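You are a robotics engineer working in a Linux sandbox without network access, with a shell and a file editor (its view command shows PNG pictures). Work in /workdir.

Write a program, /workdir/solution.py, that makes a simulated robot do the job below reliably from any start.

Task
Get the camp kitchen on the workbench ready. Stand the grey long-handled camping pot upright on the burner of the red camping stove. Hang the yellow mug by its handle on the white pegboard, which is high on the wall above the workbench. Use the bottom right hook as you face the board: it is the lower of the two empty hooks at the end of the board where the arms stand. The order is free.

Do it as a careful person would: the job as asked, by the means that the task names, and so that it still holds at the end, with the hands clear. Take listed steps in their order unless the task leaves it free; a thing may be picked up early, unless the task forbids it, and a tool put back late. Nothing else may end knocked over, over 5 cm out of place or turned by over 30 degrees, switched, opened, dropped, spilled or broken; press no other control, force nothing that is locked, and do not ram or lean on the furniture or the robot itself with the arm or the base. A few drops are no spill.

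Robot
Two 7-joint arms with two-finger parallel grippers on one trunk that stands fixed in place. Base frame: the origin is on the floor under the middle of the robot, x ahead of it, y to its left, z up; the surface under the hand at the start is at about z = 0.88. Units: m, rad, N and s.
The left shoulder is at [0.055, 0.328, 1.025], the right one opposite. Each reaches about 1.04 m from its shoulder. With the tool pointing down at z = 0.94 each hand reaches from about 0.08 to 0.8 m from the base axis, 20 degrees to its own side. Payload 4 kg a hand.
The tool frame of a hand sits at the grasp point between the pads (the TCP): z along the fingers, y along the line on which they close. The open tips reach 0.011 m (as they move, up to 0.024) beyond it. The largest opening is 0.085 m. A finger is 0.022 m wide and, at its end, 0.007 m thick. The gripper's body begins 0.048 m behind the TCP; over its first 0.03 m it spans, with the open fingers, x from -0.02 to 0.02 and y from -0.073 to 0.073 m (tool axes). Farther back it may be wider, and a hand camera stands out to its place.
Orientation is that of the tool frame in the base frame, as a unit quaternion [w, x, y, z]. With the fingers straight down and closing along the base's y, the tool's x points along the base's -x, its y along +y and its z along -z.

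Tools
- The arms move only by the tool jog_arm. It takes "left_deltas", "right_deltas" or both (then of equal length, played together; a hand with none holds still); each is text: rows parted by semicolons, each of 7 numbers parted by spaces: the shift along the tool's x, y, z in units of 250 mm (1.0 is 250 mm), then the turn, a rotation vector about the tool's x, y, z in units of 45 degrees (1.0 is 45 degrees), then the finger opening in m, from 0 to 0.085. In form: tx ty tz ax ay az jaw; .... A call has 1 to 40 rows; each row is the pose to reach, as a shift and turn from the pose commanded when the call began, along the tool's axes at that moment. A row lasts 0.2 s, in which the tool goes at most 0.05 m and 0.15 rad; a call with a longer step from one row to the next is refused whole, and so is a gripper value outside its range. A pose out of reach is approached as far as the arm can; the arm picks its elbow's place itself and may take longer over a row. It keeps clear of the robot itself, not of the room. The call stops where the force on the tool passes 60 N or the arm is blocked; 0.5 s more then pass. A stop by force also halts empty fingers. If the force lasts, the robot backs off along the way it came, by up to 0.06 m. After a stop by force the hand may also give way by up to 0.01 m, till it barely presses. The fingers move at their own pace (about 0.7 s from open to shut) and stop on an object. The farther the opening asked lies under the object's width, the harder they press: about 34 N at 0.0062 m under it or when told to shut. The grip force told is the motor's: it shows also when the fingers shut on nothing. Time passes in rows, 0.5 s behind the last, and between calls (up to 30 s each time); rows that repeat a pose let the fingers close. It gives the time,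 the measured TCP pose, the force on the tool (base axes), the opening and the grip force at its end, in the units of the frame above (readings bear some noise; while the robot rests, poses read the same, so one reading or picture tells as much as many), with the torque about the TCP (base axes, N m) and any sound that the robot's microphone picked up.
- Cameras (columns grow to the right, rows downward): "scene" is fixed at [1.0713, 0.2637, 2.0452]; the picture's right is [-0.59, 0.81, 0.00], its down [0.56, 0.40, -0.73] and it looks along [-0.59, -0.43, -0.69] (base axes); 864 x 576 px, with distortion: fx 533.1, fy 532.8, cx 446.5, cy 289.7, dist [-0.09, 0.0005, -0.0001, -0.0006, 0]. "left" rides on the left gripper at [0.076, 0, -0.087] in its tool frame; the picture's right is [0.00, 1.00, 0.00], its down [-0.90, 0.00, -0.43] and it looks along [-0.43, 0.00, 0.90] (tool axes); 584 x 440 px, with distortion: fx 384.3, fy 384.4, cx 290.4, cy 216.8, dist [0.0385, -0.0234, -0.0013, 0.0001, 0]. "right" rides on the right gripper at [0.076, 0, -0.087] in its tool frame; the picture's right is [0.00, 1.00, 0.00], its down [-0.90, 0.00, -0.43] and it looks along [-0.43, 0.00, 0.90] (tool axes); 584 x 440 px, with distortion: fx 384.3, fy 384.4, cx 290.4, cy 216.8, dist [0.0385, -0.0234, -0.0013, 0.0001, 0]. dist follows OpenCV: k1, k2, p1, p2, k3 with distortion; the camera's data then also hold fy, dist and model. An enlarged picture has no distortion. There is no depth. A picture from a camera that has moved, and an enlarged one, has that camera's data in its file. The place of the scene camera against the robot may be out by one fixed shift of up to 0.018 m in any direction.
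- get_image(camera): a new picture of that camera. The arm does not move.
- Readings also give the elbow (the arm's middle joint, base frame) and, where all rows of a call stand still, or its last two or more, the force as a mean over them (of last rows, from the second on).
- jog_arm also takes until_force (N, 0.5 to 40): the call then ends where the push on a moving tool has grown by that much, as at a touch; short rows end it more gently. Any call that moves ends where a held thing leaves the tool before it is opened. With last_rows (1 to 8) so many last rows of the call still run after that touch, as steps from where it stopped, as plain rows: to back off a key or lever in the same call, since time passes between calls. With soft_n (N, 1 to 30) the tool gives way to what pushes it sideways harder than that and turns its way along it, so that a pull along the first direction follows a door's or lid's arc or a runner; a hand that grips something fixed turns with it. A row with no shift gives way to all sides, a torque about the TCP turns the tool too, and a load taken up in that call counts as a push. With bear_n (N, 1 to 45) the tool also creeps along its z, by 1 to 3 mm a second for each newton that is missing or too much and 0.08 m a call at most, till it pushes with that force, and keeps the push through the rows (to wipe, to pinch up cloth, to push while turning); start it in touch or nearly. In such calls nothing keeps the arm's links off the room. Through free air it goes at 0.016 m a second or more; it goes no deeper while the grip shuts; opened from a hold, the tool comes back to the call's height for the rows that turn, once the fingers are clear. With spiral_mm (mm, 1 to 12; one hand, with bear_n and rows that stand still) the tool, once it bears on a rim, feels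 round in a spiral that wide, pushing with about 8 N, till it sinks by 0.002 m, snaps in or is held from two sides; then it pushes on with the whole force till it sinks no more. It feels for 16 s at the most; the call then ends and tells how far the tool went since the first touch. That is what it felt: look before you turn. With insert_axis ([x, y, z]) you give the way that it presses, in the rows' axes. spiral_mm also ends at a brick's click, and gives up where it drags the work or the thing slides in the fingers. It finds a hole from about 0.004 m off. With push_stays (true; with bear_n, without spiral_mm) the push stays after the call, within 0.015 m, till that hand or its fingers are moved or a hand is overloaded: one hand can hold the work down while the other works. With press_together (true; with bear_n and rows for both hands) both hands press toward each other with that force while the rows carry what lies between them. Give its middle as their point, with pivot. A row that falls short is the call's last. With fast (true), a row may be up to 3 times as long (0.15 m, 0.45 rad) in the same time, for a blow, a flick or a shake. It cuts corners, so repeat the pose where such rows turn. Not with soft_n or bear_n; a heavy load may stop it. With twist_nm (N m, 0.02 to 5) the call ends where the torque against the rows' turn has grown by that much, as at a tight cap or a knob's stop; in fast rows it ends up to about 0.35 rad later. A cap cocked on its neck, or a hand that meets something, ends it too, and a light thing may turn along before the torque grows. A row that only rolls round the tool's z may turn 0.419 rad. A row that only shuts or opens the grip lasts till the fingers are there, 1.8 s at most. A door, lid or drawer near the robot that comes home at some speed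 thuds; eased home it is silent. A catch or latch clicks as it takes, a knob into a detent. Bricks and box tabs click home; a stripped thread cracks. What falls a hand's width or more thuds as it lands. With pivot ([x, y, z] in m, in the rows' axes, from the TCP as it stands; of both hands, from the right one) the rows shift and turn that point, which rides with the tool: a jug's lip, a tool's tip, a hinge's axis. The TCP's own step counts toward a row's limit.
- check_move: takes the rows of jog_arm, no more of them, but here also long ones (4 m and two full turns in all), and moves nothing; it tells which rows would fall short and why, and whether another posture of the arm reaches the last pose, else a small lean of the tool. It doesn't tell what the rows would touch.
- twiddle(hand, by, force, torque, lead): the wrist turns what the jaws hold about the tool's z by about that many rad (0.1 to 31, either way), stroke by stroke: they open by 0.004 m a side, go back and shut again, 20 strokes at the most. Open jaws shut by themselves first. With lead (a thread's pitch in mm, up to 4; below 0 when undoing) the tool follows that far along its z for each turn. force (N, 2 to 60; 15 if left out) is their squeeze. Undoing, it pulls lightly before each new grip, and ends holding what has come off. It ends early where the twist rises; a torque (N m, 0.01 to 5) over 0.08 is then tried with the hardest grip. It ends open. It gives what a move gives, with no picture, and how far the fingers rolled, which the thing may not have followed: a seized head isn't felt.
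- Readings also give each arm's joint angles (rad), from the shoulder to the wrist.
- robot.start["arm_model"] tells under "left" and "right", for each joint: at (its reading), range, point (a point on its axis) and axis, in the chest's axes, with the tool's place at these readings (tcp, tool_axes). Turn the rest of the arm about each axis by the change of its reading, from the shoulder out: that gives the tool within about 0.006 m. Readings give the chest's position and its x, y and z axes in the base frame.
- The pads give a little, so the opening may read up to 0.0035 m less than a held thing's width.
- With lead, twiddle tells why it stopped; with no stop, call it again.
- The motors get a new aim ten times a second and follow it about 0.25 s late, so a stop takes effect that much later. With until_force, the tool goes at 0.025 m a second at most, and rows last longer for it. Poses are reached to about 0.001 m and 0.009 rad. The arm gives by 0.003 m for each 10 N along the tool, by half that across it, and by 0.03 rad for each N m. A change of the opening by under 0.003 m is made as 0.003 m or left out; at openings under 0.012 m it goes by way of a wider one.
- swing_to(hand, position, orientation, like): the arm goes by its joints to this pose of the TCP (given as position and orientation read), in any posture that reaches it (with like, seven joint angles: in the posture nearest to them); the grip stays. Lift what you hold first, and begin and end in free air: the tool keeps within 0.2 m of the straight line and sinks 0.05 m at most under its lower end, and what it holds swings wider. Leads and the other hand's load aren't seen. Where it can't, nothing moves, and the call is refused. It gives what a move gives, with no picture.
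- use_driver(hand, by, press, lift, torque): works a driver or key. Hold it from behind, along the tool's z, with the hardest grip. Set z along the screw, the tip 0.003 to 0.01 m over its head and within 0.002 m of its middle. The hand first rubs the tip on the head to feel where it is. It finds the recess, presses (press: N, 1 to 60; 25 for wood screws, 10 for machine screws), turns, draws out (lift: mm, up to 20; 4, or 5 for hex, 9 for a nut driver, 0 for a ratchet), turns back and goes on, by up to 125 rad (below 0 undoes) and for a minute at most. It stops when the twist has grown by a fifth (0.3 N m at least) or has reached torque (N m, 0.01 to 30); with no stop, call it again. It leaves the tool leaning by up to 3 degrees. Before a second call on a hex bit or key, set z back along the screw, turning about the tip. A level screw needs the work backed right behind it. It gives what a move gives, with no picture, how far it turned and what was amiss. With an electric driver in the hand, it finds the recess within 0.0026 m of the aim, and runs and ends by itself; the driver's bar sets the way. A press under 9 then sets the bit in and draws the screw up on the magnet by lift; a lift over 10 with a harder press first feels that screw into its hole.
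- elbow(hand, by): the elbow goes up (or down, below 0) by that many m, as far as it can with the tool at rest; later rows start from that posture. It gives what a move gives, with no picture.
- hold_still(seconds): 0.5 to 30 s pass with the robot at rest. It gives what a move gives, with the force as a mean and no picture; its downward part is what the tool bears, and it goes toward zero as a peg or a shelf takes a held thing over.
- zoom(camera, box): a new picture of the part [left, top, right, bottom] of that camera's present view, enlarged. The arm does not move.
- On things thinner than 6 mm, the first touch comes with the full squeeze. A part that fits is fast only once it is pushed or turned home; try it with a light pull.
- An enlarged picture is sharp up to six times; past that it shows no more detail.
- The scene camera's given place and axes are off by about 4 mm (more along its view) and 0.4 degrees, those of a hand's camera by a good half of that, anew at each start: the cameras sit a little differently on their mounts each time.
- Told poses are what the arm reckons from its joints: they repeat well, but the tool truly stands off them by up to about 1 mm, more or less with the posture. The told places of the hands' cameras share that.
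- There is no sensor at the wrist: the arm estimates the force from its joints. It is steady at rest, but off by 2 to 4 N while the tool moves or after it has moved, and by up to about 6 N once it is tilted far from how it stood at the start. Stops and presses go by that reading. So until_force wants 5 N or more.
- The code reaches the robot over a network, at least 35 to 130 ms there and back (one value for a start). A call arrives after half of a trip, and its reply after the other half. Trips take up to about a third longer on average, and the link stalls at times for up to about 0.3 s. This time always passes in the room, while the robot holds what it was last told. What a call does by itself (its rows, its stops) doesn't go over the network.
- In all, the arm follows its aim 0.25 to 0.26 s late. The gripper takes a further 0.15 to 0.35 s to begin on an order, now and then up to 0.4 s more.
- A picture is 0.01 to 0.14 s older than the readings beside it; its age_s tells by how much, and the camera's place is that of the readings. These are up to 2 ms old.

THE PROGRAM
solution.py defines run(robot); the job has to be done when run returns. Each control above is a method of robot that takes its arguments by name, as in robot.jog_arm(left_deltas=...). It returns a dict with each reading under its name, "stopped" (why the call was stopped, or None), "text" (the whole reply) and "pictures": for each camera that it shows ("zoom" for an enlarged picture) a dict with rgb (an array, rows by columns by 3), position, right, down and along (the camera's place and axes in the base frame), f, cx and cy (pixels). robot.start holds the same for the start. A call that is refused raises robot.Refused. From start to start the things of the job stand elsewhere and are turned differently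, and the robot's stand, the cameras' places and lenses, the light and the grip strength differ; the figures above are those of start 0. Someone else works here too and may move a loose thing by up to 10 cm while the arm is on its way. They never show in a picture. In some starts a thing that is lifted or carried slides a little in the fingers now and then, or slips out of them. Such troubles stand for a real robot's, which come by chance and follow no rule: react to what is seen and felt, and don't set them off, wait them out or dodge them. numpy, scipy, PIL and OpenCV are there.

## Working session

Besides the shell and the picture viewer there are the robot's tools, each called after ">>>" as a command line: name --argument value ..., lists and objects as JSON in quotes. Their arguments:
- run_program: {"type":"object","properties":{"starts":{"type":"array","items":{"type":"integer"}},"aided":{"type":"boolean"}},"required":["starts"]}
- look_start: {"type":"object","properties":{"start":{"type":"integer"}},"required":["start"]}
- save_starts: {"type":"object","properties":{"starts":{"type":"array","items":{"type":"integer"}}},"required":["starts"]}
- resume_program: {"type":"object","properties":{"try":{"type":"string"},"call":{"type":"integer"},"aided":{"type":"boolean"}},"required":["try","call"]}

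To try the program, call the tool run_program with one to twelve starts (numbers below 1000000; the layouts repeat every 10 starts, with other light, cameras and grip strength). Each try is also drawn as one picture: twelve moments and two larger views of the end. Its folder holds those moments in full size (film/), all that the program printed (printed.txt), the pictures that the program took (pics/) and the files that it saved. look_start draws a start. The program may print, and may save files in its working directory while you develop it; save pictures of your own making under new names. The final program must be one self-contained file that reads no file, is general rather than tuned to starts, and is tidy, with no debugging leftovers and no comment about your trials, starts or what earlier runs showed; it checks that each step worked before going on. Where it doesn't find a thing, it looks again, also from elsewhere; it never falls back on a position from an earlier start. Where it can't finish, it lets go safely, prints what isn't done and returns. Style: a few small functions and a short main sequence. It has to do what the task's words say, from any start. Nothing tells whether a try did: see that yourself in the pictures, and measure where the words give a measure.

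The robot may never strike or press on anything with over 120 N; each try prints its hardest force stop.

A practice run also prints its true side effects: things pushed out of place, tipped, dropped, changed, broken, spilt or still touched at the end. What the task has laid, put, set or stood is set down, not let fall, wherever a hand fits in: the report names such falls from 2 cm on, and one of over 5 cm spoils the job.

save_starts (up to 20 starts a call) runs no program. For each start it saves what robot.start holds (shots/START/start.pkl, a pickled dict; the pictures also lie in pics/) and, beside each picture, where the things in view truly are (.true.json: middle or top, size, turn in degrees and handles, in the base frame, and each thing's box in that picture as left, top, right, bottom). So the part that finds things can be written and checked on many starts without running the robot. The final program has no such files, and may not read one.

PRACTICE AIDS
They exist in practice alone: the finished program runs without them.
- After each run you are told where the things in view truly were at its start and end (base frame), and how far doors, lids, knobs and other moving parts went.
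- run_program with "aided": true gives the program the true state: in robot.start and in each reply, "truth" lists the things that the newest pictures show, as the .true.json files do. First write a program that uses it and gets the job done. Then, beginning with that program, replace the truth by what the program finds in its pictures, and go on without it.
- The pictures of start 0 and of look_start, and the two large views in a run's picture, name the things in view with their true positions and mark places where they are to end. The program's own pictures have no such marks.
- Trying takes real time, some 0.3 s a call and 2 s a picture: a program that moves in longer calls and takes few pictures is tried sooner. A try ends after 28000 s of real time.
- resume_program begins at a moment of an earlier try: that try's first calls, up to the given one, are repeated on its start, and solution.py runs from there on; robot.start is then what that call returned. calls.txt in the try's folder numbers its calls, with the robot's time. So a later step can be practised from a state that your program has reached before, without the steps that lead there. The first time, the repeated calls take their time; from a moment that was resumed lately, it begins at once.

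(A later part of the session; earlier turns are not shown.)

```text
swing     t143 [ 0.55 -0.33  1.4 ] err 0.0006 0.005 q [-1.7  -0.7  -1.64  1.56  1.17  1.   -0.05] F [-1.2, 2.5, 0.6] w 0.0851  pot [0.544, -0.362, 1.026] y150.0 t0 mug [0.636, -0.566, 1.509] y-170.0 t91  
   snap 37 end  pot [0.544, -0.362, 1.026] y150.0 t0 mug [0.636, -0.566, 1.509] y-170.0 t91

start 22: the program ran to its end; ended at 148 s after 99 calls; force stops 0; side effects: none; picture: runs/009_start22/film.png
truly, at the start (base frame, m): camping pot middle [0.424, -0.17, 0.923], turned 110.0 degrees; butane table stove trivet top [0.515, -0.46, 0.983], turned 180.0 degrees; mug middle [0.78, -0.189, 0.936], turned -90.0 degrees; bottom right pegboard hook top [0.632, -0.621, 1.553], turned 180.0 degrees; butane table stove knob middle [0.355, -0.321, 0.918], turned to 0.0 degrees (shut 0.0, open 180.0); butane canister middle [0.353, -0.46, 0.922], turned 180.0 degrees; butane table stove canister lock middle [0.333, -0.522, 0.936], slid to 0.0 (shut 0.0, open 0.016); butane table stove middle [0.47, -0.46, 0.931], turned 180.0 degrees; empty seltzer can middle [0.58, -0.21, 0.941], turned -20.0 degrees; chalk drawer middle [0.384, -0.612, 1.278], slid to 0.0 (shut 0.0, open 0.105); felt pads drawer middle [0.281, -0.612, 1.278], slid to 0.0 (shut 0.0, open 0.105); empty seltzer can middle [0.58, -0.13, 0.941], turned -90.0 degrees; eyelets drawer middle [0.384, -0.612, 1.346], slid to 0.0 (shut 0.0, open 0.105); rivets drawer middle [0.281, -0.612, 1.346], slid to 0.0 (shut 0.0, open 0.105); shims drawer middle [0.178, -0.612, 1.278], slid to 0.0 (shut 0.0, open 0.105); can crusher lever middle [0.731, -0.379, 1.231], turned to 88.0 degrees (shut 0.0, open 88.0)
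truly, at the end (base frame, m): camping pot middle [0.542, -0.411, 1.026], turned 150.0 degrees; butane table stove trivet top [0.515, -0.46, 0.983], turned 180.0 degrees; mug middle [0.405, -0.277, 0.924], turned -43.0 degrees; bottom right pegboard hook top [0.632, -0.621, 1.553], turned 180.0 degrees; can crusher lever middle [0.731, -0.379, 1.231], turned to 88.0 degrees (shut 0.0, open 88.0); fuses drawer middle [0.384, -0.612, 1.414], slid to 0.0 (shut 0.0, open 0.105); eyelets drawer middle [0.384, -0.612, 1.346], slid to 0.0 (shut 0.0, open 0.105); screws drawer middle [0.384, -0.612, 1.482], slid to 0.0 (shut 0.0, open 0.105); chalk drawer middle [0.384, -0.612, 1.278], slid to 0.0 (shut 0.0, open 0.105); can crusher ram middle [0.75, -0.3, 1.108], slid to 0.115 (shut 0.0, open 0.115); braces drawer middle [0.384, -0.612, 1.55], slid to 0.0 (shut 0.0, open 0.105); wire nuts drawer middle [0.281, -0.612, 1.414], slid to 0.0 (shut 0.0, open 0.105); small nuts drawer middle [0.384, -0.612, 1.618], slid to 0.0 (shut 0.0, open 0.105); rivets drawer middle [0.281, -0.612, 1.346], slid to 0.0 (shut 0.0, open 0.105); anchors drawer middle [0.281, -0.612, 1.482], slid to 0.0 (shut 0.0, open 0.105); felt pads drawer middle [0.281, -0.612, 1.278], slid to 0.0 (shut 0.0, open 0.105)
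truly, parts that move: butane table stove knob turns from 0 (shut) to 180 (open) degrees: 0 at the start, 0 to 0.9 on the way, 0.9 at the end; butane table stove canister lock slides from 0 (shut) to 16 (open) mm: 0 at the start, 0 to 0 on the way, 0 at the end; chalk drawer slides from 0 (shut) to 105 (open) mm: 0 at the start, 0 to 0 on the way, 0 at the end; felt pads drawer slides from 0 (shut) to 105 (open) mm: 0 at the start, 0 to 0 on the way, 0 at the end; eyelets drawer slides from 0 (shut) to 105 (open) mm: 0 at the start, 0 to 0 on the way, 0 at the end; rivets drawer slides from 0 (shut) to 105 (open) mm: 0 at the start, 0 to 0 on the way, 0 at the end; shims drawer slides from 0 (shut) to 105 (open) mm: 0 at the start, 0 to 0 on the way, 0 at the end; can crusher lever turns from 0 (shut) to 88 (open) degrees: 88 at the start, 88 to 88 on the way, 88 at the end
0.542, -0.411, 1.026] y150.0 t0 mug [0.405, -0.277, 0.924] y-43.0 t55
swing     t124 [ 0.607 -0.498  1.538] err 0.0008 0.004 q [-2.18 -0.47 -1.74  1.13  0.98  0.78  0.38] F [-2.6, 0.0, -1.8] w 0.0  pot [0.542, -0.411, 1.026] y150.0 t0 mug [0.405, -0.277, 0.924] y-43.0 t55  
   snap 34 pre_hook  pot [0.542, -0.411, 1.026] y150.0 t0 mug [0.405, -0.277, 0.924] y-43.0 t55
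go        t126 [ 0.607 -0.528  1.534] err 0.0009 0.007 q [-2.22 -0.45 -1.72  1.17  0.98  0.7   0.37] F [-2.2, 1.0, -0.5] w 0.0  pot [0.542, -0.411, 1.026] y150.0 t0 mug [0.405, -0.277, 0.924] y-43.0 t55  
go        t128 [ 0.607 -0.551  1.525] err 0.0006 0.006 q [-2.25 -0.45 -1.71  1.22  1.03  0.64  0.31] F [-1.9, -0.2, -0.1] w 0.0  pot [0.542, -0.411, 1.026] y150.0 t0 mug [0.405, -0.277, 0.924] y-43.0 t55  
go        t129 [ 0.607 -0.57   1.507] err 0.0003 0.009 q [-2.27 -0.47 -1.67  1.28  1.04  0.57  0.23] F [-1.6, -0.9, -1.1] w 0.0  pot [0.542, -0.411, 1.026] y150.0 t0 mug [0.405, -0.277, 0.924] y-43.0 t55  
go        t132 [ 0.607 -0.616  1.497] err 0.0012 0.006 q [-2.82 -1.38 -0.7   1.65  0.58 -0.55 -0.24] F [-2.5, 0.6, 0.2] w 0.0  pot [0.542, -0.411, 1.026] y150.0 t0 mug [0.405, -0.277, 0.924] y-43.0 t55  
   snap 35 in  pot [0.542, -0.411, 1.026] y150.0 t0 mug [0.405, -0.277, 0.924] y-43.0 t55
go        t137 [ 0.607 -0.616  1.478] err 0.0007 0.006 q [-2.82 -1.43 -0.71  1.69  0.53 -0.55 -0.23] F [-1.1, 0.0, -0.1] w 0.0  pot [0.542, -0.411, 1.026] y150.0 t0 mug [0.405, -0.277, 0.924] y-43.0 t55  
go        t139 [ 0.607 -0.617  1.478] err 0.0001 0.000 q [-2.82 -1.43 -0.71  1.69  0.53 -0.55 -0.23] F [-1.1, 0.0, -0.1] w 0.0853  pot [0.542, -0.411, 1.026] y150.0 t0 mug [0.405, -0.277, 0.924] y-43.0 t55  
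go        t141 [ 0.593 -0.597  1.461] err 0.0004 0.000 q [-2.78 -1.47 -0.68  1.78  0.54 -0.58 -0.23] F [-2.9, 0.2, -1.0] w 0.0853  pot [0.542, -0.411, 1.026] y150.0 t0 mug [0.405, -0.277, 0.924] y-43.0 t55  
go        t142 [ 0.558 -0.55   1.422] err 0.0010 0.003 q [-2.65 -1.56 -0.66  1.98  0.55 -0.62 -0.19] F [-1.4, 1.3, -0.5] w 0.0853  pot [0.542, -0.411, 1.026] y150.0 t0 mug [0.405, -0.277, 0.924] y-43.0 t55  
   snap 36 hung  pot [0.542, -0.411, 1.026] y150.0 t0 mug [0.405, -0.277, 0.924] y-43.0 t55
swing     t148 [ 0.55 -0.33  1.4 ] err 0.0004 0.004 q [-1.7  -0.65 -1.7   1.55  1.22  1.05 -0.07] F [-2.5, -0.3, -0.8] w 0.0853  pot [0.542, -0.411, 1.026] y150.0 t0 mug [0.405, -0.277, 0.924] y-43.0 t55  
   snap 37 end  pot [0.542, -0.411, 1.026] y150.0 t0 mug [0.405, -0.277, 0.924] y-43.0 t55

start 23: the program ran to its end; ended at 98 s after 71 calls; force stops 0; side effects: bench can was pushed out of place; picture: runs/009_start23/film.png
truly, at the start (base frame, m): camping pot middle [0.474, -0.12, 0.923], turned 110.0 degrees; butane table stove trivet top [0.565, -0.41, 0.983], turned 180.0 degrees; mug middle [0.83, -0.139, 0.936], turned -90.0 degrees; bottom right pegboard hook top [0.682, -0.571, 1.553], turned 180.0 degrees; butane table stove knob middle [0.405, -0.271, 0.918], turned to 0.0 degrees (shut 0.0, open 180.0); butane canister middle [0.403, -0.41, 0.922], turned 180.0 degrees; butane table stove canister lock middle [0.383, -0.472, 0.936], slid to 0.0 (shut 0.0, open 0.016); felt pads drawer middle [0.331, -0.562, 1.278], slid to 0.0 (shut 0.0, open 0.105); chalk drawer middle [0.434, -0.562, 1.278], slid to 0.0 (shut 0.0, open 0.105); butane table stove middle [0.52, -0.41, 0.931], turned 180.0 degrees; shims drawer middle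 [0.228, -0.562, 1.278], slid to 0.0 (shut 0.0, open 0.105); rivets drawer middle [0.331, -0.562, 1.346], slid to 0.0 (shut 0.0, open 0.105); eyelets drawer middle [0.434, -0.562, 1.346], slid to 0.0 (shut 0.0, open 0.105); cotters drawer middle [0.228, -0.562, 1.346], slid to 0.0 (shut 0.0, open 0.105); empty seltzer can middle [0.63, -0.16, 0.941], turned -20.0 degrees; wire nuts drawer middle [0.331, -0.562, 1.414], slid to 0.0 (shut 0.0, open 0.105)
truly, at the end (base frame, m): camping pot middle [0.592, -0.361, 1.026], turned 150.0 degrees; butane table stove trivet top [0.565, -0.41, 0.983], turned 180.0 degrees; mug middle [0.713, -0.213, 0.913], turned -34.0 degrees; bottom right pegboard hook top [0.682, -0.571, 1.553], turned 180.0 degrees; butane table stove knob middle [0.405, -0.271, 0.918], turned to 0.0 degrees (shut 0.0, open 180.0); empty seltzer can middle [0.567, -0.119, 0.941], turned -35.0 degrees; empty seltzer can middle [0.626, -0.066, 0.941], turned -95.0 degrees; butane canister middle [0.403, -0.41, 0.922], turned 180.0 degrees; butane table stove middle [0.52, -0.41, 0.931], turned 180.0 degrees; butane table stove canister lock middle [0.383, -0.472, 0.936], slid to 0.0 (shut 0.0, open 0.016); can crusher ram middle [0.8, -0.25, 1.108], slid to 0.115 (shut 0.0, open 0.115)
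truly, parts that move: butane table stove knob turns from 0 (shut) to 180 (open) degrees: 0 at the start, 0 to 0 on the way, 0 at the end; butane table stove canister lock slides from 0 (shut) to 16 (open) mm: 0 at the start, 0 to 0 on the way, 0 at the end; felt pads drawer slides from 0 (shut) to 105 (open) mm: 0 at the start, 0 to 0 on the way, 0 at the end; chalk drawer slides from 0 (shut) to 105 (open) mm: 0 at the start, 0 to 0 on the way, 0 at the end; shims drawer slides from 0 (shut) to 105 (open) mm: 0 at the start, 0 to 0 on the way, 0 at the end; rivets drawer slides from 0 (shut) to 105 (open) mm: 0 at the start, 0 to 0 on the way, 0 at the end; eyelets drawer slides from 0 (shut) to 105 (open) mm: 0 at the start, 0 to 0 on the way, 0 at the end; cotters drawer slides from 0 (shut) to 105 (open) mm: 0 at the start, 0 to 0 on the way, 0 at the end
, -0.361, 1.026] y150.0 t0 mug [0.83, -0.139, 0.955] y-90.0 t0 [-0.013  0.015  0.027] 
   snap 23 mug_lift  pot [0.592, -0.361, 1.026] y150.0 t0 mug [0.83, -0.139, 0.955] y-90.0 t0
go        t82 [ 0.78  -0.12   1.123] err 0.0030 0.003 q [-2.4  -1.01 -2.15  0.47 -0.09  1.36 -1.02] F [1.8, -1.8, 0.8] w 0.0792  pot [0.592, -0.361, 1.026] y150.0 t0 mug [0.782, -0.128, 0.947] y-91.0 t8 [-0.133  0.006  0.12 ] 
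   snap 24 mug_up  pot [0.592, -0.361, 1.026] y150.0 t0 mug [0.75, -0.177, 0.941] y-69.0 t62
carry     t83 [ 0.62  -0.139  1.12 ] err 0.1622 0.392 q [-2.39 -1.01 -2.14  0.48 -0.09  1.36 -1.02] F [1.7, -0.9, 0.7] w 0.0304  pot [0.592, -0.361, 1.026] y150.0 t0 mug [0.633, -0.156, 0.938] y-24.0 t89  STOP stopped (right hand): the held thing left the tool; the commanded pose is now the measured one
carry     t88 [ 0.459 -0.158  1.115] err 0.0007 0.004 q [-0.97 -0.61 -0.98  2.12 -0.87  0.58  0.48] F [1.0, -3.1, -0.5] w 0.0  pot [0.592, -0.361, 1.026] y150.0 t0 mug [0.713, -0.213, 0.913] y-34.0 t89  
   snap 25 mug_carried  pot [0.592, -0.361, 1.026] y150.0 t0 mug [0.713, -0.213, 0.913] y-34.0 t89
go        t90 [ 0.459 -0.158  0.967] err 0.0008 0.010 q [-1.7  -0.26 -2.22  2.45 -0.7  -0.31  0.23] F [0.6, -2.4, -0.4] w 0.0  pot [0.592, -0.361, 1.026] y150.0 t0 mug [0.713, -0.213, 0.913] y-34.0 t89  
   snap 26 mug_over  pot [0.592, -0.361, 1.026] y150.0 t0 mug [0.713, -0.213, 0.913] y-34.0 t89
go        t94 [ 0.459 -0.158  0.943] err 0.0004 0.008 q [-1.88 -0.31 -2.39  2.49 -0.5  -0.41  0.  ] F [0.5, -1.6, 0.3] w 0.0  pot [0.592, -0.361, 1.026] y150.0 t0 mug [0.713, -0.213, 0.913] y-34.0 t89  
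go        t95 [ 0.459 -0.158  0.943] err 0.0002 0.000 q [-1.88 -0.31 -2.39  2.49 -0.5  -0.41  0.  ] F [0.5, -1.7, 0.2] w 0.085  pot [0.592, -0.361, 1.026] y150.0 t0 mug [0.713, -0.213, 0.913] y-34.0 t89  
go        t97 [ 0.409 -0.163  0.997] err 0.0006 0.005 q [-1.04 -0.03 -1.84  2.48 -1.44 -0.5   0.9 ] F [0.6, -1.5, -0.8] w 0.085  pot [0.592, -0.361, 1.026] y150.0 t0 mug [0.713, -0.213, 0.913] y-34.0 t89  
   snap 27 mug_put  pot [0.592, -0.361, 1.026] y150.0 t0 mug [0.713, -0.213, 0.913] y-34.0 t89
FAILED mug tilted: {'name': 'mug', 'centre': [0.713, -0.213, 0.913], 'size': [0.119, 0.08, 0.095], 'yaw': -34.0, 'tilt': 89, 'foot_top_z': [0.852, 0.974], 'handles': [[0.749, -0.245, 0.893]]}
   snap 28 fail_scene  pot [0.592, -0.361, 1.026] y150.0 t0 mug [0.713, -0.213, 0.913] y-34.0 t89
   snap 29 fail  pot [0.592, -0.361, 1.026] y150.0 t0 mug [0.713, -0.213, 0.913] y-34.0 t89

start 24: the program ran to its end; ended at 140 s after 103 calls; force stops 0; side effects: none; picture: runs/009_start24/film.png
truly, at the start (base frame, m): camping pot middle [0.424, -0.12, 0.923], turned 110.0 degrees; butane table stove trivet top [0.515, -0.41, 0.983], turned 180.0 degrees; mug middle [0.78, -0.139, 0.936], turned -90.0 degrees; bottom right pegboard hook top [0.632, -0.571, 1.553], turned 180.0 degrees; butane table stove knob middle [0.355, -0.271, 0.918], turned to 0.0 degrees (shut 0.0, open 180.0); butane canister middle [0.353, -0.41, 0.922], turned 180.0 degrees; butane table stove canister lock middle [0.333, -0.472, 0.936], slid to 0.0 (shut 0.0, open 0.016); butane table stove middle [0.47, -0.41, 0.931], turned 180.0 degrees; chalk drawer middle [0.384, -0.562, 1.278], slid to 0.0 (shut 0.0, open 0.105); felt pads drawer middle [0.281, -0.562, 1.278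], slid to 0.0 (shut 0.0, open 0.105); eyelets drawer middle [0.384, -0.562, 1.346], slid to 0.0 (shut 0.0, open 0.105); empty seltzer can middle [0.58, -0.16, 0.941], turned -20.0 degrees; fuses drawer middle [0.384, -0.562, 1.414], slid to 0.0 (shut 0.0, open 0.105); cotters drawer middle [0.178, -0.562, 1.346], slid to 0.0 (shut 0.0, open 0.105); can crusher lever middle [0.731, -0.329, 1.231], turned to 88.0 degrees (shut 0.0, open 88.0); wire nuts drawer middle [0.281, -0.562, 1.414], slid to 0.0 (shut 0.0, open 0.105)
truly, at the end (base frame, m): camping pot middle [0.543, -0.362, 1.026], turned 150.0 degrees; mug middle [0.636, -0.568, 1.509], turned -179.0 degrees; bottom right pegboard hook top [0.632, -0.571, 1.553], turned 180.0 degrees; can crusher lever middle [0.731, -0.329, 1.231], turned to 88.0 degrees (shut 0.0, open 88.0); fuses drawer middle [0.384, -0.562, 1.414], slid to 0.0 (shut 0.0, open 0.105); eyelets drawer middle [0.384, -0.562, 1.346], slid to 0.0 (shut 0.0, open 0.105); screws drawer middle [0.384, -0.562, 1.482], slid to 0.0 (shut 0.0, open 0.105); chalk drawer middle [0.384, -0.562, 1.278], slid to 0.0 (shut 0.0, open 0.105); braces drawer middle [0.384, -0.562, 1.55], slid to 0.0 (shut 0.0, open 0.105); wire nuts drawer middle [0.281, -0.562, 1.414], slid to 0.0 (shut 0.0, open 0.105); rivets drawer middle [0.281, -0.562, 1.346], slid to 0.0 (shut 0.0, open 0.105); small nuts drawer middle [0.384, -0.562, 1.618], slid to 0.0 (shut 0.0, open 0.105); can crusher ram middle [0.75, -0.25, 1.108], slid to 0.115 (shut 0.0, open 0.115); anchors drawer middle [0.281, -0.562, 1.482], slid to 0.0 (shut 0.0, open 0.105); felt pads drawer middle [0.281, -0.562, 1.278], slid to 0.0 (shut 0.0, open 0.105); knobs drawer middle [0.281, -0.562, 1.55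], slid to 0.0 (shut 0.0, open 0.105)
truly, parts that move: butane table stove knob turns from 0 (shut) to 180 (open) degrees: 0 at the start, 0 to 0 on the way, 0 at the end; butane table stove canister lock slides from 0 (shut) to 16 (open) mm: 0 at the start, 0 to 0 on the way, 0 at the end; chalk drawer slides from 0 (shut) to 105 (open) mm: 0 at the start, 0 to 0 on the way, 0 at the end; felt pads drawer slides from 0 (shut) to 105 (open) mm: 0 at the start, 0 to 0 on the way, 0 at the end; eyelets drawer slides from 0 (shut) to 105 (open) mm: 0 at the start, 0 to 0 on the way, 0 at the end; fuses drawer slides from 0 (shut) to 105 (open) mm: 0 at the start, 0 to 0 on the way, 0 at the end; cotters drawer slides from 0 (shut) to 105 (open) mm: 0 at the start, 0 to 0 on the way, 0 at the end; can crusher lever turns from 0 (shut) to 88 (open) degrees: 88 at the start, 88 to 88 on the way, 88 at the end
snap 36 pre_hook  pot [0.543, -0.362, 1.026] y150.0 t0 mug [0.635, -0.458, 1.553] y-89.0 t90
go        t121 [ 0.607 -0.478  1.534] err 0.0004 0.006 q [-2.14 -0.49 -1.72  1.13  0.96  0.81  0.38] F [2.0, -1.2, -4.4] w 0.0797  pot [0.543, -0.362, 1.026] y150.0 t0 mug [0.635, -0.488, 1.549] y-90.0 t90 [0.018 0.014 0.025] 
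go        t123 [ 0.607 -0.501  1.525] err 0.0001 0.006 q [-2.15 -0.48 -1.69  1.19  0.98  0.73  0.34] F [1.4, -0.2, -5.0] w 0.0797  pot [0.543, -0.362, 1.026] y150.0 t0 mug [0.636, -0.511, 1.54] y-89.0 t90 [0.019 0.014 0.025] 
go        t124 [ 0.607 -0.52   1.507] err 0.0004 0.006 q [-2.15 -0.5  -1.65  1.26  1.    0.67  0.28] F [1.4, -0.1, -5.6] w 0.0797  pot [0.543, -0.362, 1.026] y150.0 t0 mug [0.635, -0.53, 1.522] y-89.0 t90 [0.018 0.014 0.025] 
go        t127 [ 0.607 -0.566  1.497] err 0.0014 0.002 q [-2.71 -1.41 -0.66  1.67  0.74 -0.5  -0.35] F [2.7, -2.4, -4.4] w 0.0797  pot [0.543, -0.362, 1.026] y150.0 t0 mug [0.635, -0.566, 1.516] y-85.0 t90 [0.017 0.014 0.024] 
   snap 37 in  pot [0.543, -0.362, 1.026] y150.0 t0 mug [0.635, -0.566, 1.516] y-88.0 t90
go        t130 [ 0.607 -0.566  1.478] err 0.0126 0.004 q [-2.71 -1.42 -0.66  1.68  0.72 -0.5  -0.35] F [3.7, -2.7, -4.0] w 0.0797  pot [0.543, -0.362, 1.026] y150.0 t0 mug [0.634, -0.567, 1.509] y-91.0 t90 [0.017 0.014 0.024] STOP stopped in row 11 (right hand): the force on the tool changed by as much as was asked; the commanded pose now lies on the row's line, as far along as the tool got
go        t131 [ 0.607 -0.566  1.49 ] err 0.0002 0.002 q [-2.71 -1.42 -0.66  1.68  0.72 -0.5  -0.35] F [2.1, -2.2, -2.1] w 0.0852  pot [0.543, -0.362, 1.026] y150.0 t0 mug [0.636, -0.568, 1.509] y-179.0 t92  
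go        t133 [ 0.592 -0.546  1.474] err 0.0002 0.000 q [-2.66 -1.46 -0.65  1.77  0.72 -0.52 -0.32] F [3.0, -2.9, -0.4] w 0.0852  pot [0.543, -0.362, 1.026] y150.0 t0 mug [0.636, -0.568, 1.509] y-179.0 t92  
go        t135 [ 0.557 -0.5    1.435] err 0.0007 0.000 q [-2.53 -1.55 -0.62  1.94  0.76 -0.54 -0.3 ] F [2.3, -2.1, 0.1] w 0.0852  pot [0.543, -0.362, 1.026] y150.0 t0 mug [0.636, -0.568, 1.509] y-179.0 t92  
   snap 38 hung  pot [0.543, -0.362, 1.026] y150.0 t0 mug [0.636, -0.568, 1.509] y-179.0 t92
swing     t140 [ 0.55 -0.33  1.4 ] err 0.0005 0.004 q [-1.69 -0.69 -1.64  1.56  1.18  1.   -0.06] F [3.0, -1.9, -2.9] w 0.0852  pot [0.543, -0.362, 1.026] y150.0 t0 mug [0.636, -0.568, 1.509] y-179.0 t92  
   snap 39 end  pot [0.543, -0.362, 1.026] y150.0 t0 mug [0.636, -0.568, 1.509] y-179.0 t92

start 25: the program ran to its end; ended at 145 s after 101 calls; force stops 0; side effects: none; picture: runs/009_start25/film.png
truly, at the start (base frame, m): camping pot middle [0.474, -0.22, 0.923], turned 110.0 degrees; butane table stove trivet top [0.565, -0.51, 0.983], turned 180.0 degrees; mug middle [0.83, -0.239, 0.936], turned -90.0 degrees; bottom right pegboard hook top [0.682, -0.671, 1.553], turned 180.0 degrees; butane table stove knob middle [0.405, -0.371, 0.918], turned to 0.0 degrees (shut 0.0, open 180.0); butane canister middle [0.403, -0.51, 0.922], turned 180.0 degrees; butane table stove canister lock middle [0.383, -0.572, 0.936], slid to 0.0 (shut 0.0, open 0.016); butane table stove middle [0.52, -0.51, 0.931], turned 180.0 degrees; empty seltzer can middle [0.63, -0.26, 0.941], turned -20.0 degrees; empty seltzer can middle [0.63, -0.18, 0.941], turned -90.0 degrees; felt pads drawer middle [0.331, -0.662, 1.278], slid to 0.0 (shut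 0.0, open 0.105); chalk drawer middle [0.434, -0.662, 1.278], slid to 0.0 (shut 0.0, open 0.105); shims drawer middle [0.228, -0.662, 1.278], slid to 0.0 (shut 0.0, open 0.105); rivets drawer middle [0.331, -0.662, 1.346], slid to 0.0 (shut 0.0, open 0.105); eyelets drawer middle [0.434, -0.662, 1.346], slid to 0.0 (shut 0.0, open 0.105); cotters drawer middle [0.228, -0.662, 1.346], slid to 0.0 (shut 0.0, open 0.105)
truly, at the end (base frame, m): camping pot middle [0.592, -0.461, 1.026], turned 150.0 degrees; butane table stove trivet top [0.565, -0.51, 0.983], turned 180.0 degrees; mug middle [0.685, -0.668, 1.509], turned -173.0 degrees; bottom right pegboard hook top [0.682, -0.671, 1.553], turned 180.0 degrees; can crusher lever middle [0.781, -0.429, 1.231], turned to 88.0 degrees (shut 0.0, open 88.0); fuses drawer middle [0.434, -0.662, 1.414], slid to 0.0 (shut 0.0, open 0.105); eyelets drawer middle [0.434, -0.662, 1.346], slid to 0.0 (shut 0.0, open 0.105); screws drawer middle [0.434, -0.662, 1.482], slid to 0.0 (shut 0.0, open 0.105); chalk drawer middle [0.434, -0.662, 1.278], slid to 0.0 (shut 0.0, open 0.105); braces drawer middle [0.434, -0.662, 1.55], slid to 0.0 (shut 0.0, open 0.105); can crusher ram middle [0.8, -0.35, 1.108], slid to 0.115 (shut 0.0, open 0.115); wire nuts drawer middle [0.331, -0.662, 1.414], slid to 0.0 (shut 0.0, open 0.105); rivets drawer middle [0.331, -0.662, 1.346], slid to 0.0 (shut 0.0, open 0.105); anchors drawer middle [0.331, -0.662, 1.482], slid to 0.0 (shut 0.0, open 0.105); small nuts drawer middle [0.434, -0.662, 1.618], slid to 0.0 (shut 0.0, open 0.105); felt pads drawer middle [0.331, -0.662, 1.278], slid to 0.0 (shut 0.0, open 0.105)
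truly, parts that move: butane table stove knob turns from 0 (shut) to 180 (open) degrees: 0 at the start, 0 to 0 on the way, 0 at the end; butane table stove canister lock slides from 0 (shut) to 16 (open) mm: 0 at the start, 0 to 0 on the way, 0 at the end; felt pads drawer slides from 0 (shut) to 105 (open) mm: 0 at the start, 0 to 0 on the way, 0 at the end; chalk drawer slides from 0 (shut) to 105 (open) mm: 0 at the start, 0 to 0 on the way, 0 at the end; shims drawer slides from 0 (shut) to 105 (open) mm: 0 at the start, 0 to 0 on the way, 0 at the end; rivets drawer slides from 0 (shut) to 105 (open) mm: 0 at the start, 0 to 0 on the way, 0 at the end; eyelets drawer slides from 0 (shut) to 105 (open) mm: 0 at the start, 0 to 0 on the way, 0 at the end; cotters drawer slides from 0 (shut) to 105 (open) mm: 0 at the start, 0 to 0 on the way, 0 at the end
ap 34 pre_hook  pot [0.592, -0.461, 1.026] y150.0 t0 mug [0.685, -0.558, 1.553] y-91.0 t90
go        t126 [ 0.657 -0.578  1.534] err 0.0007 0.001 q [-2.51 -0.56 -1.76  1.02  0.68  0.58  0.53] F [-1.1, 3.4, -5.8] w 0.0796  pot [0.592, -0.461, 1.026] y150.0 t0 mug [0.684, -0.588, 1.549] y-90.0 t90 [0.018 0.014 0.024] 
go        t128 [ 0.657 -0.601  1.525] err 0.0009 0.001 q [-2.55 -0.56 -1.76  1.05  0.68  0.52  0.51] F [-0.3, 1.4, -7.5] w 0.0796  pot [0.592, -0.461, 1.026] y150.0 t0 mug [0.685, -0.611, 1.54] y-90.0 t90 [0.017 0.014 0.025] 
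go        t130 [ 0.657 -0.62   1.507] err 0.0009 0.002 q [-2.56 -0.58 -1.72  1.12  0.69  0.45  0.47] F [-0.8, 1.9, -6.0] w 0.0796  pot [0.592, -0.461, 1.026] y150.0 t0 mug [0.684, -0.63, 1.522] y-90.0 t90 [0.018 0.013 0.025] 
go        t132 [ 0.657 -0.666  1.497] err 0.0012 0.002 q [-2.88 -1.3  -0.9   1.45  0.35 -0.37  0.02] F [0.1, -0.4, -6.5] w 0.0796  pot [0.592, -0.461, 1.026] y150.0 t0 mug [0.685, -0.666, 1.515] y-106.0 t90 [0.017 0.014 0.024] 
   snap 35 in  pot [0.592, -0.461, 1.026] y150.0 t0 mug [0.685, -0.667, 1.515] y-109.0 t90
go        t135 [ 0.657 -0.666  1.478] err 0.0128 0.002 q [-2.88 -1.32 -0.9   1.46  0.34 -0.37  0.03] F [-2.0, 0.3, -4.6] w 0.0796  pot [0.592, -0.461, 1.026] y150.0 t0 mug [0.684, -0.667, 1.509] y-114.0 t90 [0.018 0.014 0.024] STOP stopped in row 11 (right hand): the force on the tool changed by as much as was asked; the commanded pose now lies on the row's line, as far along as the tool got
go        t136 [ 0.656 -0.666  1.491] err 0.0002 0.000 q [-2.88 -1.32 -0.9   1.46  0.34 -0.37  0.03] F [0.5, 0.5, -4.2] w 0.0853  pot [0.592, -0.461, 1.026] y150.0 t0 mug [0.685, -0.668, 1.509] y-174.0 t92  
go        t138 [ 0.642 -0.647  1.474] err 0.0008 0.002 q [-2.82 -1.35 -0.88  1.57  0.33 -0.41  0.04] F [-0.2, 1.0, -2.7] w 0.0853  pot [0.592, -0.461, 1.026] y150.0 t0 mug [0.685, -0.668, 1.509] y-173.0 t92  
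go        t140 [ 0.607 -0.6    1.435] err 0.0006 0.002 q [-2.7  -1.44 -0.84  1.78  0.32 -0.48  0.07] F [-0.4, 1.3, -3.2] w 0.0853  pot [0.592, -0.461, 1.026] y150.0 t0 mug [0.685, -0.668, 1.509] y-173.0 t92  
   snap 36 hung  pot [0.592, -0.461, 1.026] y150.0 t0 mug [0.685, -0.668, 1.509] y-173.0 t92
swing     t145 [ 0.55 -0.33  1.4 ] err 0.0009 0.005 q [-1.69 -0.69 -1.64  1.55  1.16  1.   -0.05] F [0.1, 0.7, -4.6] w 0.0853  pot [0.592, -0.461, 1.026] y150.0 t0 mug [0.685, -0.668, 1.509] y-173.0 t92  
   snap 37 end  pot [0.592, -0.461, 1.026] y150.0 t0 mug [0.685, -0.668, 1.509] y-173.0 t92

start 26: the program ran to its end; ended at 143 s after 100 calls; force stops 0; side effects: none; picture: runs/009_start26/film.png
truly, at the start (base frame, m): camping pot middle [0.424, -0.12, 0.923], turned 110.0 degrees; butane table stove trivet top [0.515, -0.41, 0.983], turned 180.0 degrees; mug middle [0.78, -0.139, 0.936], turned -90.0 degrees; bottom right pegboard hook top [0.632, -0.571, 1.553], turned 180.0 degrees; butane table stove knob middle [0.355, -0.271, 0.918], turned to 0.0 degrees (shut 0.0, open 180.0); butane canister middle [0.353, -0.41, 0.922], turned 180.0 degrees; butane table stove canister lock middle [0.333, -0.472, 0.936], slid to 0.0 (shut 0.0, open 0.016); butane table stove middle [0.47, -0.41, 0.931], turned 180.0 degrees; chalk drawer middle [0.384, -0.562, 1.278], slid to 0.0 (shut 0.0, open 0.105); felt pads drawer middle [0.281, -0.562, 1.278], slid to 0.0 (shut 0.0, open 0.105); eyelets drawer middle [0.384, -0.562, 1.346], slid to 0.0 (shut 0.0, open 0.105); rivets drawer middle [0.281, -0.562, 1.346], slid to 0.0 (shut 0.0, open 0.105); empty seltzer can middle [0.58, -0.16, 0.941], turned -20.0 degrees; fuses drawer middle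 [0.384, -0.562, 1.414], slid to 0.0 (shut 0.0, open 0.105); cotters drawer middle [0.178, -0.562, 1.346], slid to 0.0 (shut 0.0, open 0.105); can crusher lever middle [0.731, -0.329, 1.231], turned to 88.0 degrees (shut 0.0, open 88.0)
truly, at the end (base frame, m): camping pot middle [0.542, -0.362, 1.026], turned 150.0 degrees; mug middle [0.636, -0.566, 1.509], turned -173.0 degrees; bottom right pegboard hook top [0.632, -0.571, 1.553], turned 180.0 degrees; can crusher lever middle [0.731, -0.329, 1.231], turned to 88.0 degrees (shut 0.0, open 88.0); fuses drawer middle [0.384, -0.562, 1.414], slid to 0.0 (shut 0.0, open 0.105); eyelets drawer middle [0.384, -0.562, 1.346], slid to 0.0 (shut 0.0, open 0.105); screws drawer middle [0.384, -0.562, 1.482], slid to 0.0 (shut 0.0, open 0.105); chalk drawer middle [0.384, -0.562, 1.278], slid to 0.0 (shut 0.0, open 0.105); braces drawer middle [0.384, -0.562, 1.55], slid to 0.0 (shut 0.0, open 0.105); wire nuts drawer middle [0.281, -0.562, 1.414], slid to 0.0 (shut 0.0, open 0.105); small nuts drawer middle [0.384, -0.562, 1.618], slid to 0.0 (shut 0.0, open 0.105); rivets drawer middle [0.281, -0.562, 1.346], slid to 0.0 (shut 0.0, open 0.105); can crusher ram middle [0.75, -0.25, 1.108], slid to 0.115 (shut 0.0, open 0.115); anchors drawer middle [0.281, -0.562, 1.482], slid to 0.0 (shut 0.0, open 0.105); felt pads drawer middle [0.281, -0.562, 1.278], slid to 0.0 (shut 0.0, open 0.105); knobs drawer middle [0.281, -0.562, 1.55], slid to 0.0 (shut 0.0, open 0.105)
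truly, parts that move: butane table stove knob turns from 0 (shut) to 180 (open) degrees: 0 at the start, 0 to 0 on the way, 0 at the end; butane table stove canister lock slides from 0 (shut) to 16 (open) mm: 0 at the start, 0 to 0 on the way, 0 at the end; chalk drawer slides from 0 (shut) to 105 (open) mm: 0 at the start, 0 to 0 on the way, 0 at the end; felt pads drawer slides from 0 (shut) to 105 (open) mm: 0 at the start, 0 to 0 on the way, 0 at the end; eyelets drawer slides from 0 (shut) to 105 (open) mm: 0 at the start, 0 to 0 on the way, 0 at the end; rivets drawer slides from 0 (shut) to 105 (open) mm: 0 at the start, 0 to 0 on the way, 0 at the end; fuses drawer slides from 0 (shut) to 105 (open) mm: 0 at the start, 0 to 0 on the way, 0 at the end; cotters drawer slides from 0 (shut) to 105 (open) mm: 0 at the start, 0 to 0 on the way, 0 at the end
p 34 pre_hook  pot [0.542, -0.362, 1.026] y150.0 t0 mug [0.634, -0.459, 1.554] y-90.0 t90
go        t124 [ 0.607 -0.478  1.534] err 0.0011 0.004 q [-2.14 -0.49 -1.72  1.14  0.96  0.8   0.39] F [-2.0, -5.9, -2.5] w 0.0796  pot [0.542, -0.362, 1.026] y150.0 t0 mug [0.635, -0.489, 1.549] y-89.0 t90 [0.017 0.014 0.025] 
go        t126 [ 0.607 -0.501  1.525] err 0.0007 0.004 q [-2.15 -0.49 -1.69  1.19  0.98  0.74  0.35] F [-1.6, -4.3, -3.6] w 0.0796  pot [0.542, -0.362, 1.026] y150.0 t0 mug [0.635, -0.511, 1.54] y-89.0 t90 [0.018 0.014 0.025] 
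go        t128 [ 0.607 -0.52   1.507] err 0.0008 0.006 q [-2.16 -0.49 -1.66  1.26  1.02  0.67  0.26] F [-1.8, -5.3, -1.8] w 0.0796  pot [0.542, -0.362, 1.026] y150.0 t0 mug [0.635, -0.53, 1.523] y-90.0 t90 [0.017 0.014 0.025] 
go        t130 [ 0.607 -0.566  1.497] err 0.0007 0.008 q [-2.72 -1.41 -0.65  1.67  0.73 -0.51 -0.35] F [-0.2, -5.7, -2.6] w 0.0796  pot [0.542, -0.362, 1.026] y150.0 t0 mug [0.635, -0.566, 1.516] y47.0 t90 [0.018 0.015 0.025] 
   snap 35 in  pot [0.542, -0.362, 1.026] y150.0 t0 mug [0.635, -0.567, 1.515] y56.0 t90
go        t133 [ 0.607 -0.566  1.478] err 0.0118 0.008 q [-2.71 -1.42 -0.67  1.68  0.73 -0.49 -0.35] F [-1.9, -5.2, -1.9] w 0.0796  pot [0.542, -0.362, 1.026] y150.0 t0 mug [0.634, -0.567, 1.509] y-41.0 t90 [0.018 0.015 0.025] STOP stopped in row 11 (right hand): the force on the tool changed by as much as was asked; the commanded pose now lies on the row's line, as far along as the tool got
go        t134 [ 0.606 -0.566  1.49 ] err 0.0003 0.009 q [-2.72 -1.42 -0.66  1.69  0.71 -0.51 -0.34] F [-2.2, -5.5, 0.9] w 0.0851  pot [0.542, -0.362, 1.026] y150.0 t0 mug [0.636, -0.566, 1.509] y-173.0 t92  
go        t136 [ 0.591 -0.547  1.473] err 0.0012 0.002 q [-2.66 -1.46 -0.65  1.78  0.71 -0.53 -0.32] F [0.3, -7.0, 0.1] w 0.0851  pot [0.542, -0.362, 1.026] y150.0 t0 mug [0.636, -0.566, 1.509] y-173.0 t92  
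go        t138 [ 0.556 -0.5    1.434] err 0.0009 0.002 q [-2.53 -1.55 -0.61  1.95  0.75 -0.55 -0.3 ] F [-2.0, -6.7, 1.1] w 0.0851  pot [0.542, -0.362, 1.026] y150.0 t0 mug [0.636, -0.566, 1.509] y-173.0 t92  
   snap 36 hung  pot [0.542, -0.362, 1.026] y150.0 t0 mug [0.636, -0.566, 1.509] y-173.0 t92
swing     t143 [ 0.55 -0.33  1.4 ] err 0.0012 0.001 q [-1.69 -0.7  -1.63  1.55  1.16  0.99 -0.05] F [-1.5, -5.0, 0.9] w 0.0851  pot [0.542, -0.362, 1.026] y150.0 t0 mug [0.636, -0.566, 1.509] y-173.0 t92  
   snap 37 end  pot [0.542, -0.362, 1.026] y150.0 t0 mug [0.636, -0.566, 1.509] y-173.0 t92

start 27: the program ran to its end; ended at 151 s after 112 calls; force stops 0; side effects: none; picture: runs/009_start27/film.png
truly, at the start (base frame, m): camping pot middle [0.474, -0.17, 0.923], turned 110.0 degrees; butane table stove trivet top [0.565, -0.46, 0.983], turned 180.0 degrees; mug middle [0.83, -0.189, 0.936], turned -90.0 degrees; bottom right pegboard hook top [0.682, -0.621, 1.553], turned 180.0 degrees; butane table stove knob middle [0.405, -0.321, 0.918], turned to 0.0 degrees (shut 0.0, open 180.0); butane canister middle [0.403, -0.46, 0.922], turned 180.0 degrees; butane table stove canister lock middle [0.383, -0.522, 0.936], slid to 0.0 (shut 0.0, open 0.016); butane table stove middle [0.52, -0.46, 0.931], turned 180.0 degrees; felt pads drawer middle [0.331, -0.612, 1.278], slid to 0.0 (shut 0.0, open 0.105); chalk drawer middle [0.434, -0.612, 1.278], slid to 0.0 (shut 0.0, open 0.105); empty seltzer can middle [0.63, -0.21, 0.941], turned -20.0 degrees; shims drawer middle [0.228, -0.612, 1.278], slid to 0.0 (shut 0.0, open 0.105); rivets drawer middle [0.331, -0.612, 1.346], slid to 0.0 (shut 0.0, open 0.105); eyelets drawer middle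 [0.434, -0.612, 1.346], slid to 0.0 (shut 0.0, open 0.105); empty seltzer can middle [0.63, -0.13, 0.941], turned -90.0 degrees; cotters drawer middle [0.228, -0.612, 1.346], slid to 0.0 (shut 0.0, open 0.105)
truly, at the end (base frame, m): camping pot middle [0.592, -0.413, 1.026], turned 150.0 degrees; mug middle [0.687, -0.616, 1.509], turned -7.0 degrees; bottom right pegboard hook top [0.682, -0.621, 1.553], turned 180.0 degrees; can crusher lever middle [0.781, -0.379, 1.231], turned to 88.0 degrees (shut 0.0, open 88.0); fuses drawer middle [0.434, -0.612, 1.414], slid to 0.0 (shut 0.0, open 0.105); eyelets drawer middle [0.434, -0.612, 1.346], slid to 0.0 (shut 0.0, open 0.105); screws drawer middle [0.434, -0.612, 1.482], slid to 0.0 (shut 0.0, open 0.105); chalk drawer middle [0.434, -0.612, 1.278], slid to 0.0 (shut 0.0, open 0.105); braces drawer middle [0.434, -0.612, 1.55], slid to 0.0 (shut 0.0, open 0.105); wire nuts drawer middle [0.331, -0.612, 1.414], slid to 0.0 (shut 0.0, open 0.105); rivets drawer middle [0.331, -0.612, 1.346], slid to 0.0 (shut 0.0, open 0.105); anchors drawer middle [0.331, -0.612, 1.482], slid to 0.0 (shut 0.0, open 0.105); small nuts drawer middle [0.434, -0.612, 1.618], slid to 0.0 (shut 0.0, open 0.105); felt pads drawer middle [0.331, -0.612, 1.278], slid to 0.0 (shut 0.0, open 0.105); can crusher ram middle [0.8, -0.3, 1.108], slid to 0.115 (shut 0.0, open 0.115); knobs drawer middle [0.331, -0.612, 1.55], slid to 0.0 (shut 0.0, open 0.105)
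truly, parts that move: butane table stove knob turns from 0 (shut) to 180 (open) degrees: 0 at the start, 0 to 0 on the way, 0 at the end; butane table stove canister lock slides from 0 (shut) to 16 (open) mm: 0 at the start, 0 to 0 on the way, 0 at the end; felt pads drawer slides from 0 (shut) to 105 (open) mm: 0 at the start, 0 to 0 on the way, 0 at the end; chalk drawer slides from 0 (shut) to 105 (open) mm: 0 at the start, 0 to 0 on the way, 0 at the end; shims drawer slides from 0 (shut) to 105 (open) mm: 0 at the start, 0 to 0 on the way, 0 at the end; rivets drawer slides from 0 (shut) to 105 (open) mm: 0 at the start, 0 to 0 on the way, 0 at the end; eyelets drawer slides from 0 (shut) to 105 (open) mm: 0 at the start, 0 to 0 on the way, 0 at the end; cotters drawer slides from 0 (shut) to 105 (open) mm: 0 at the start, 0 to 0 on the way, 0 at the end
.0 t90 [0.023 0.016 0.027] 
   snap 39 pre_hook  pot [0.592, -0.413, 1.026] y150.0 t0 mug [0.691, -0.507, 1.554] y-89.0 t90
go        t132 [ 0.657 -0.528  1.534] err 0.0009 0.002 q [-2.43 -0.54 -1.86  1.    0.85  0.72  0.45] F [0.5, 3.0, -0.1] w 0.0797  pot [0.592, -0.413, 1.026] y150.0 t0 mug [0.691, -0.538, 1.55] y-89.0 t90 [0.024 0.015 0.028] 
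go        t134 [ 0.657 -0.551  1.525] err 0.0009 0.004 q [-2.46 -0.54 -1.85  1.04  0.85  0.66  0.42] F [1.1, 2.9, -3.1] w 0.0797  pot [0.592, -0.413, 1.026] y150.0 t0 mug [0.692, -0.56, 1.541] y-89.0 t90 [0.024 0.015 0.027] 
go        t136 [ 0.657 -0.57   1.507] err 0.0014 0.002 q [-2.46 -0.55 -1.82  1.12  0.9   0.59  0.33] F [0.2, 2.5, -2.7] w 0.0797  pot [0.592, -0.413, 1.026] y150.0 t0 mug [0.692, -0.578, 1.524] y-89.0 t90 [0.024 0.015 0.028] 
go        t138 [ 0.657 -0.616  1.497] err 0.0005 0.003 q [-2.84 -1.38 -0.74  1.49  0.67 -0.4  -0.36] F [0.8, 1.9, -2.3] w 0.0797  pot [0.592, -0.413, 1.026] y150.0 t0 mug [0.692, -0.616, 1.517] y68.0 t89 [0.024 0.015 0.028] 
   snap 40 in  pot [0.592, -0.413, 1.026] y150.0 t0 mug [0.692, -0.616, 1.517] y68.0 t89
go        t141 [ 0.657 -0.616  1.478] err 0.0127 0.006 q [-2.84 -1.4  -0.74  1.51  0.65 -0.4  -0.36] F [0.7, 2.4, 0.0] w 0.0797  pot [0.592, -0.413, 1.026] y150.0 t0 mug [0.69, -0.617, 1.51] y86.0 t90 [0.024 0.015 0.028] STOP stopped in row 11 (right hand): the force on the tool changed by as much as was asked; the commanded pose now lies on the row's line, as far along as the tool got
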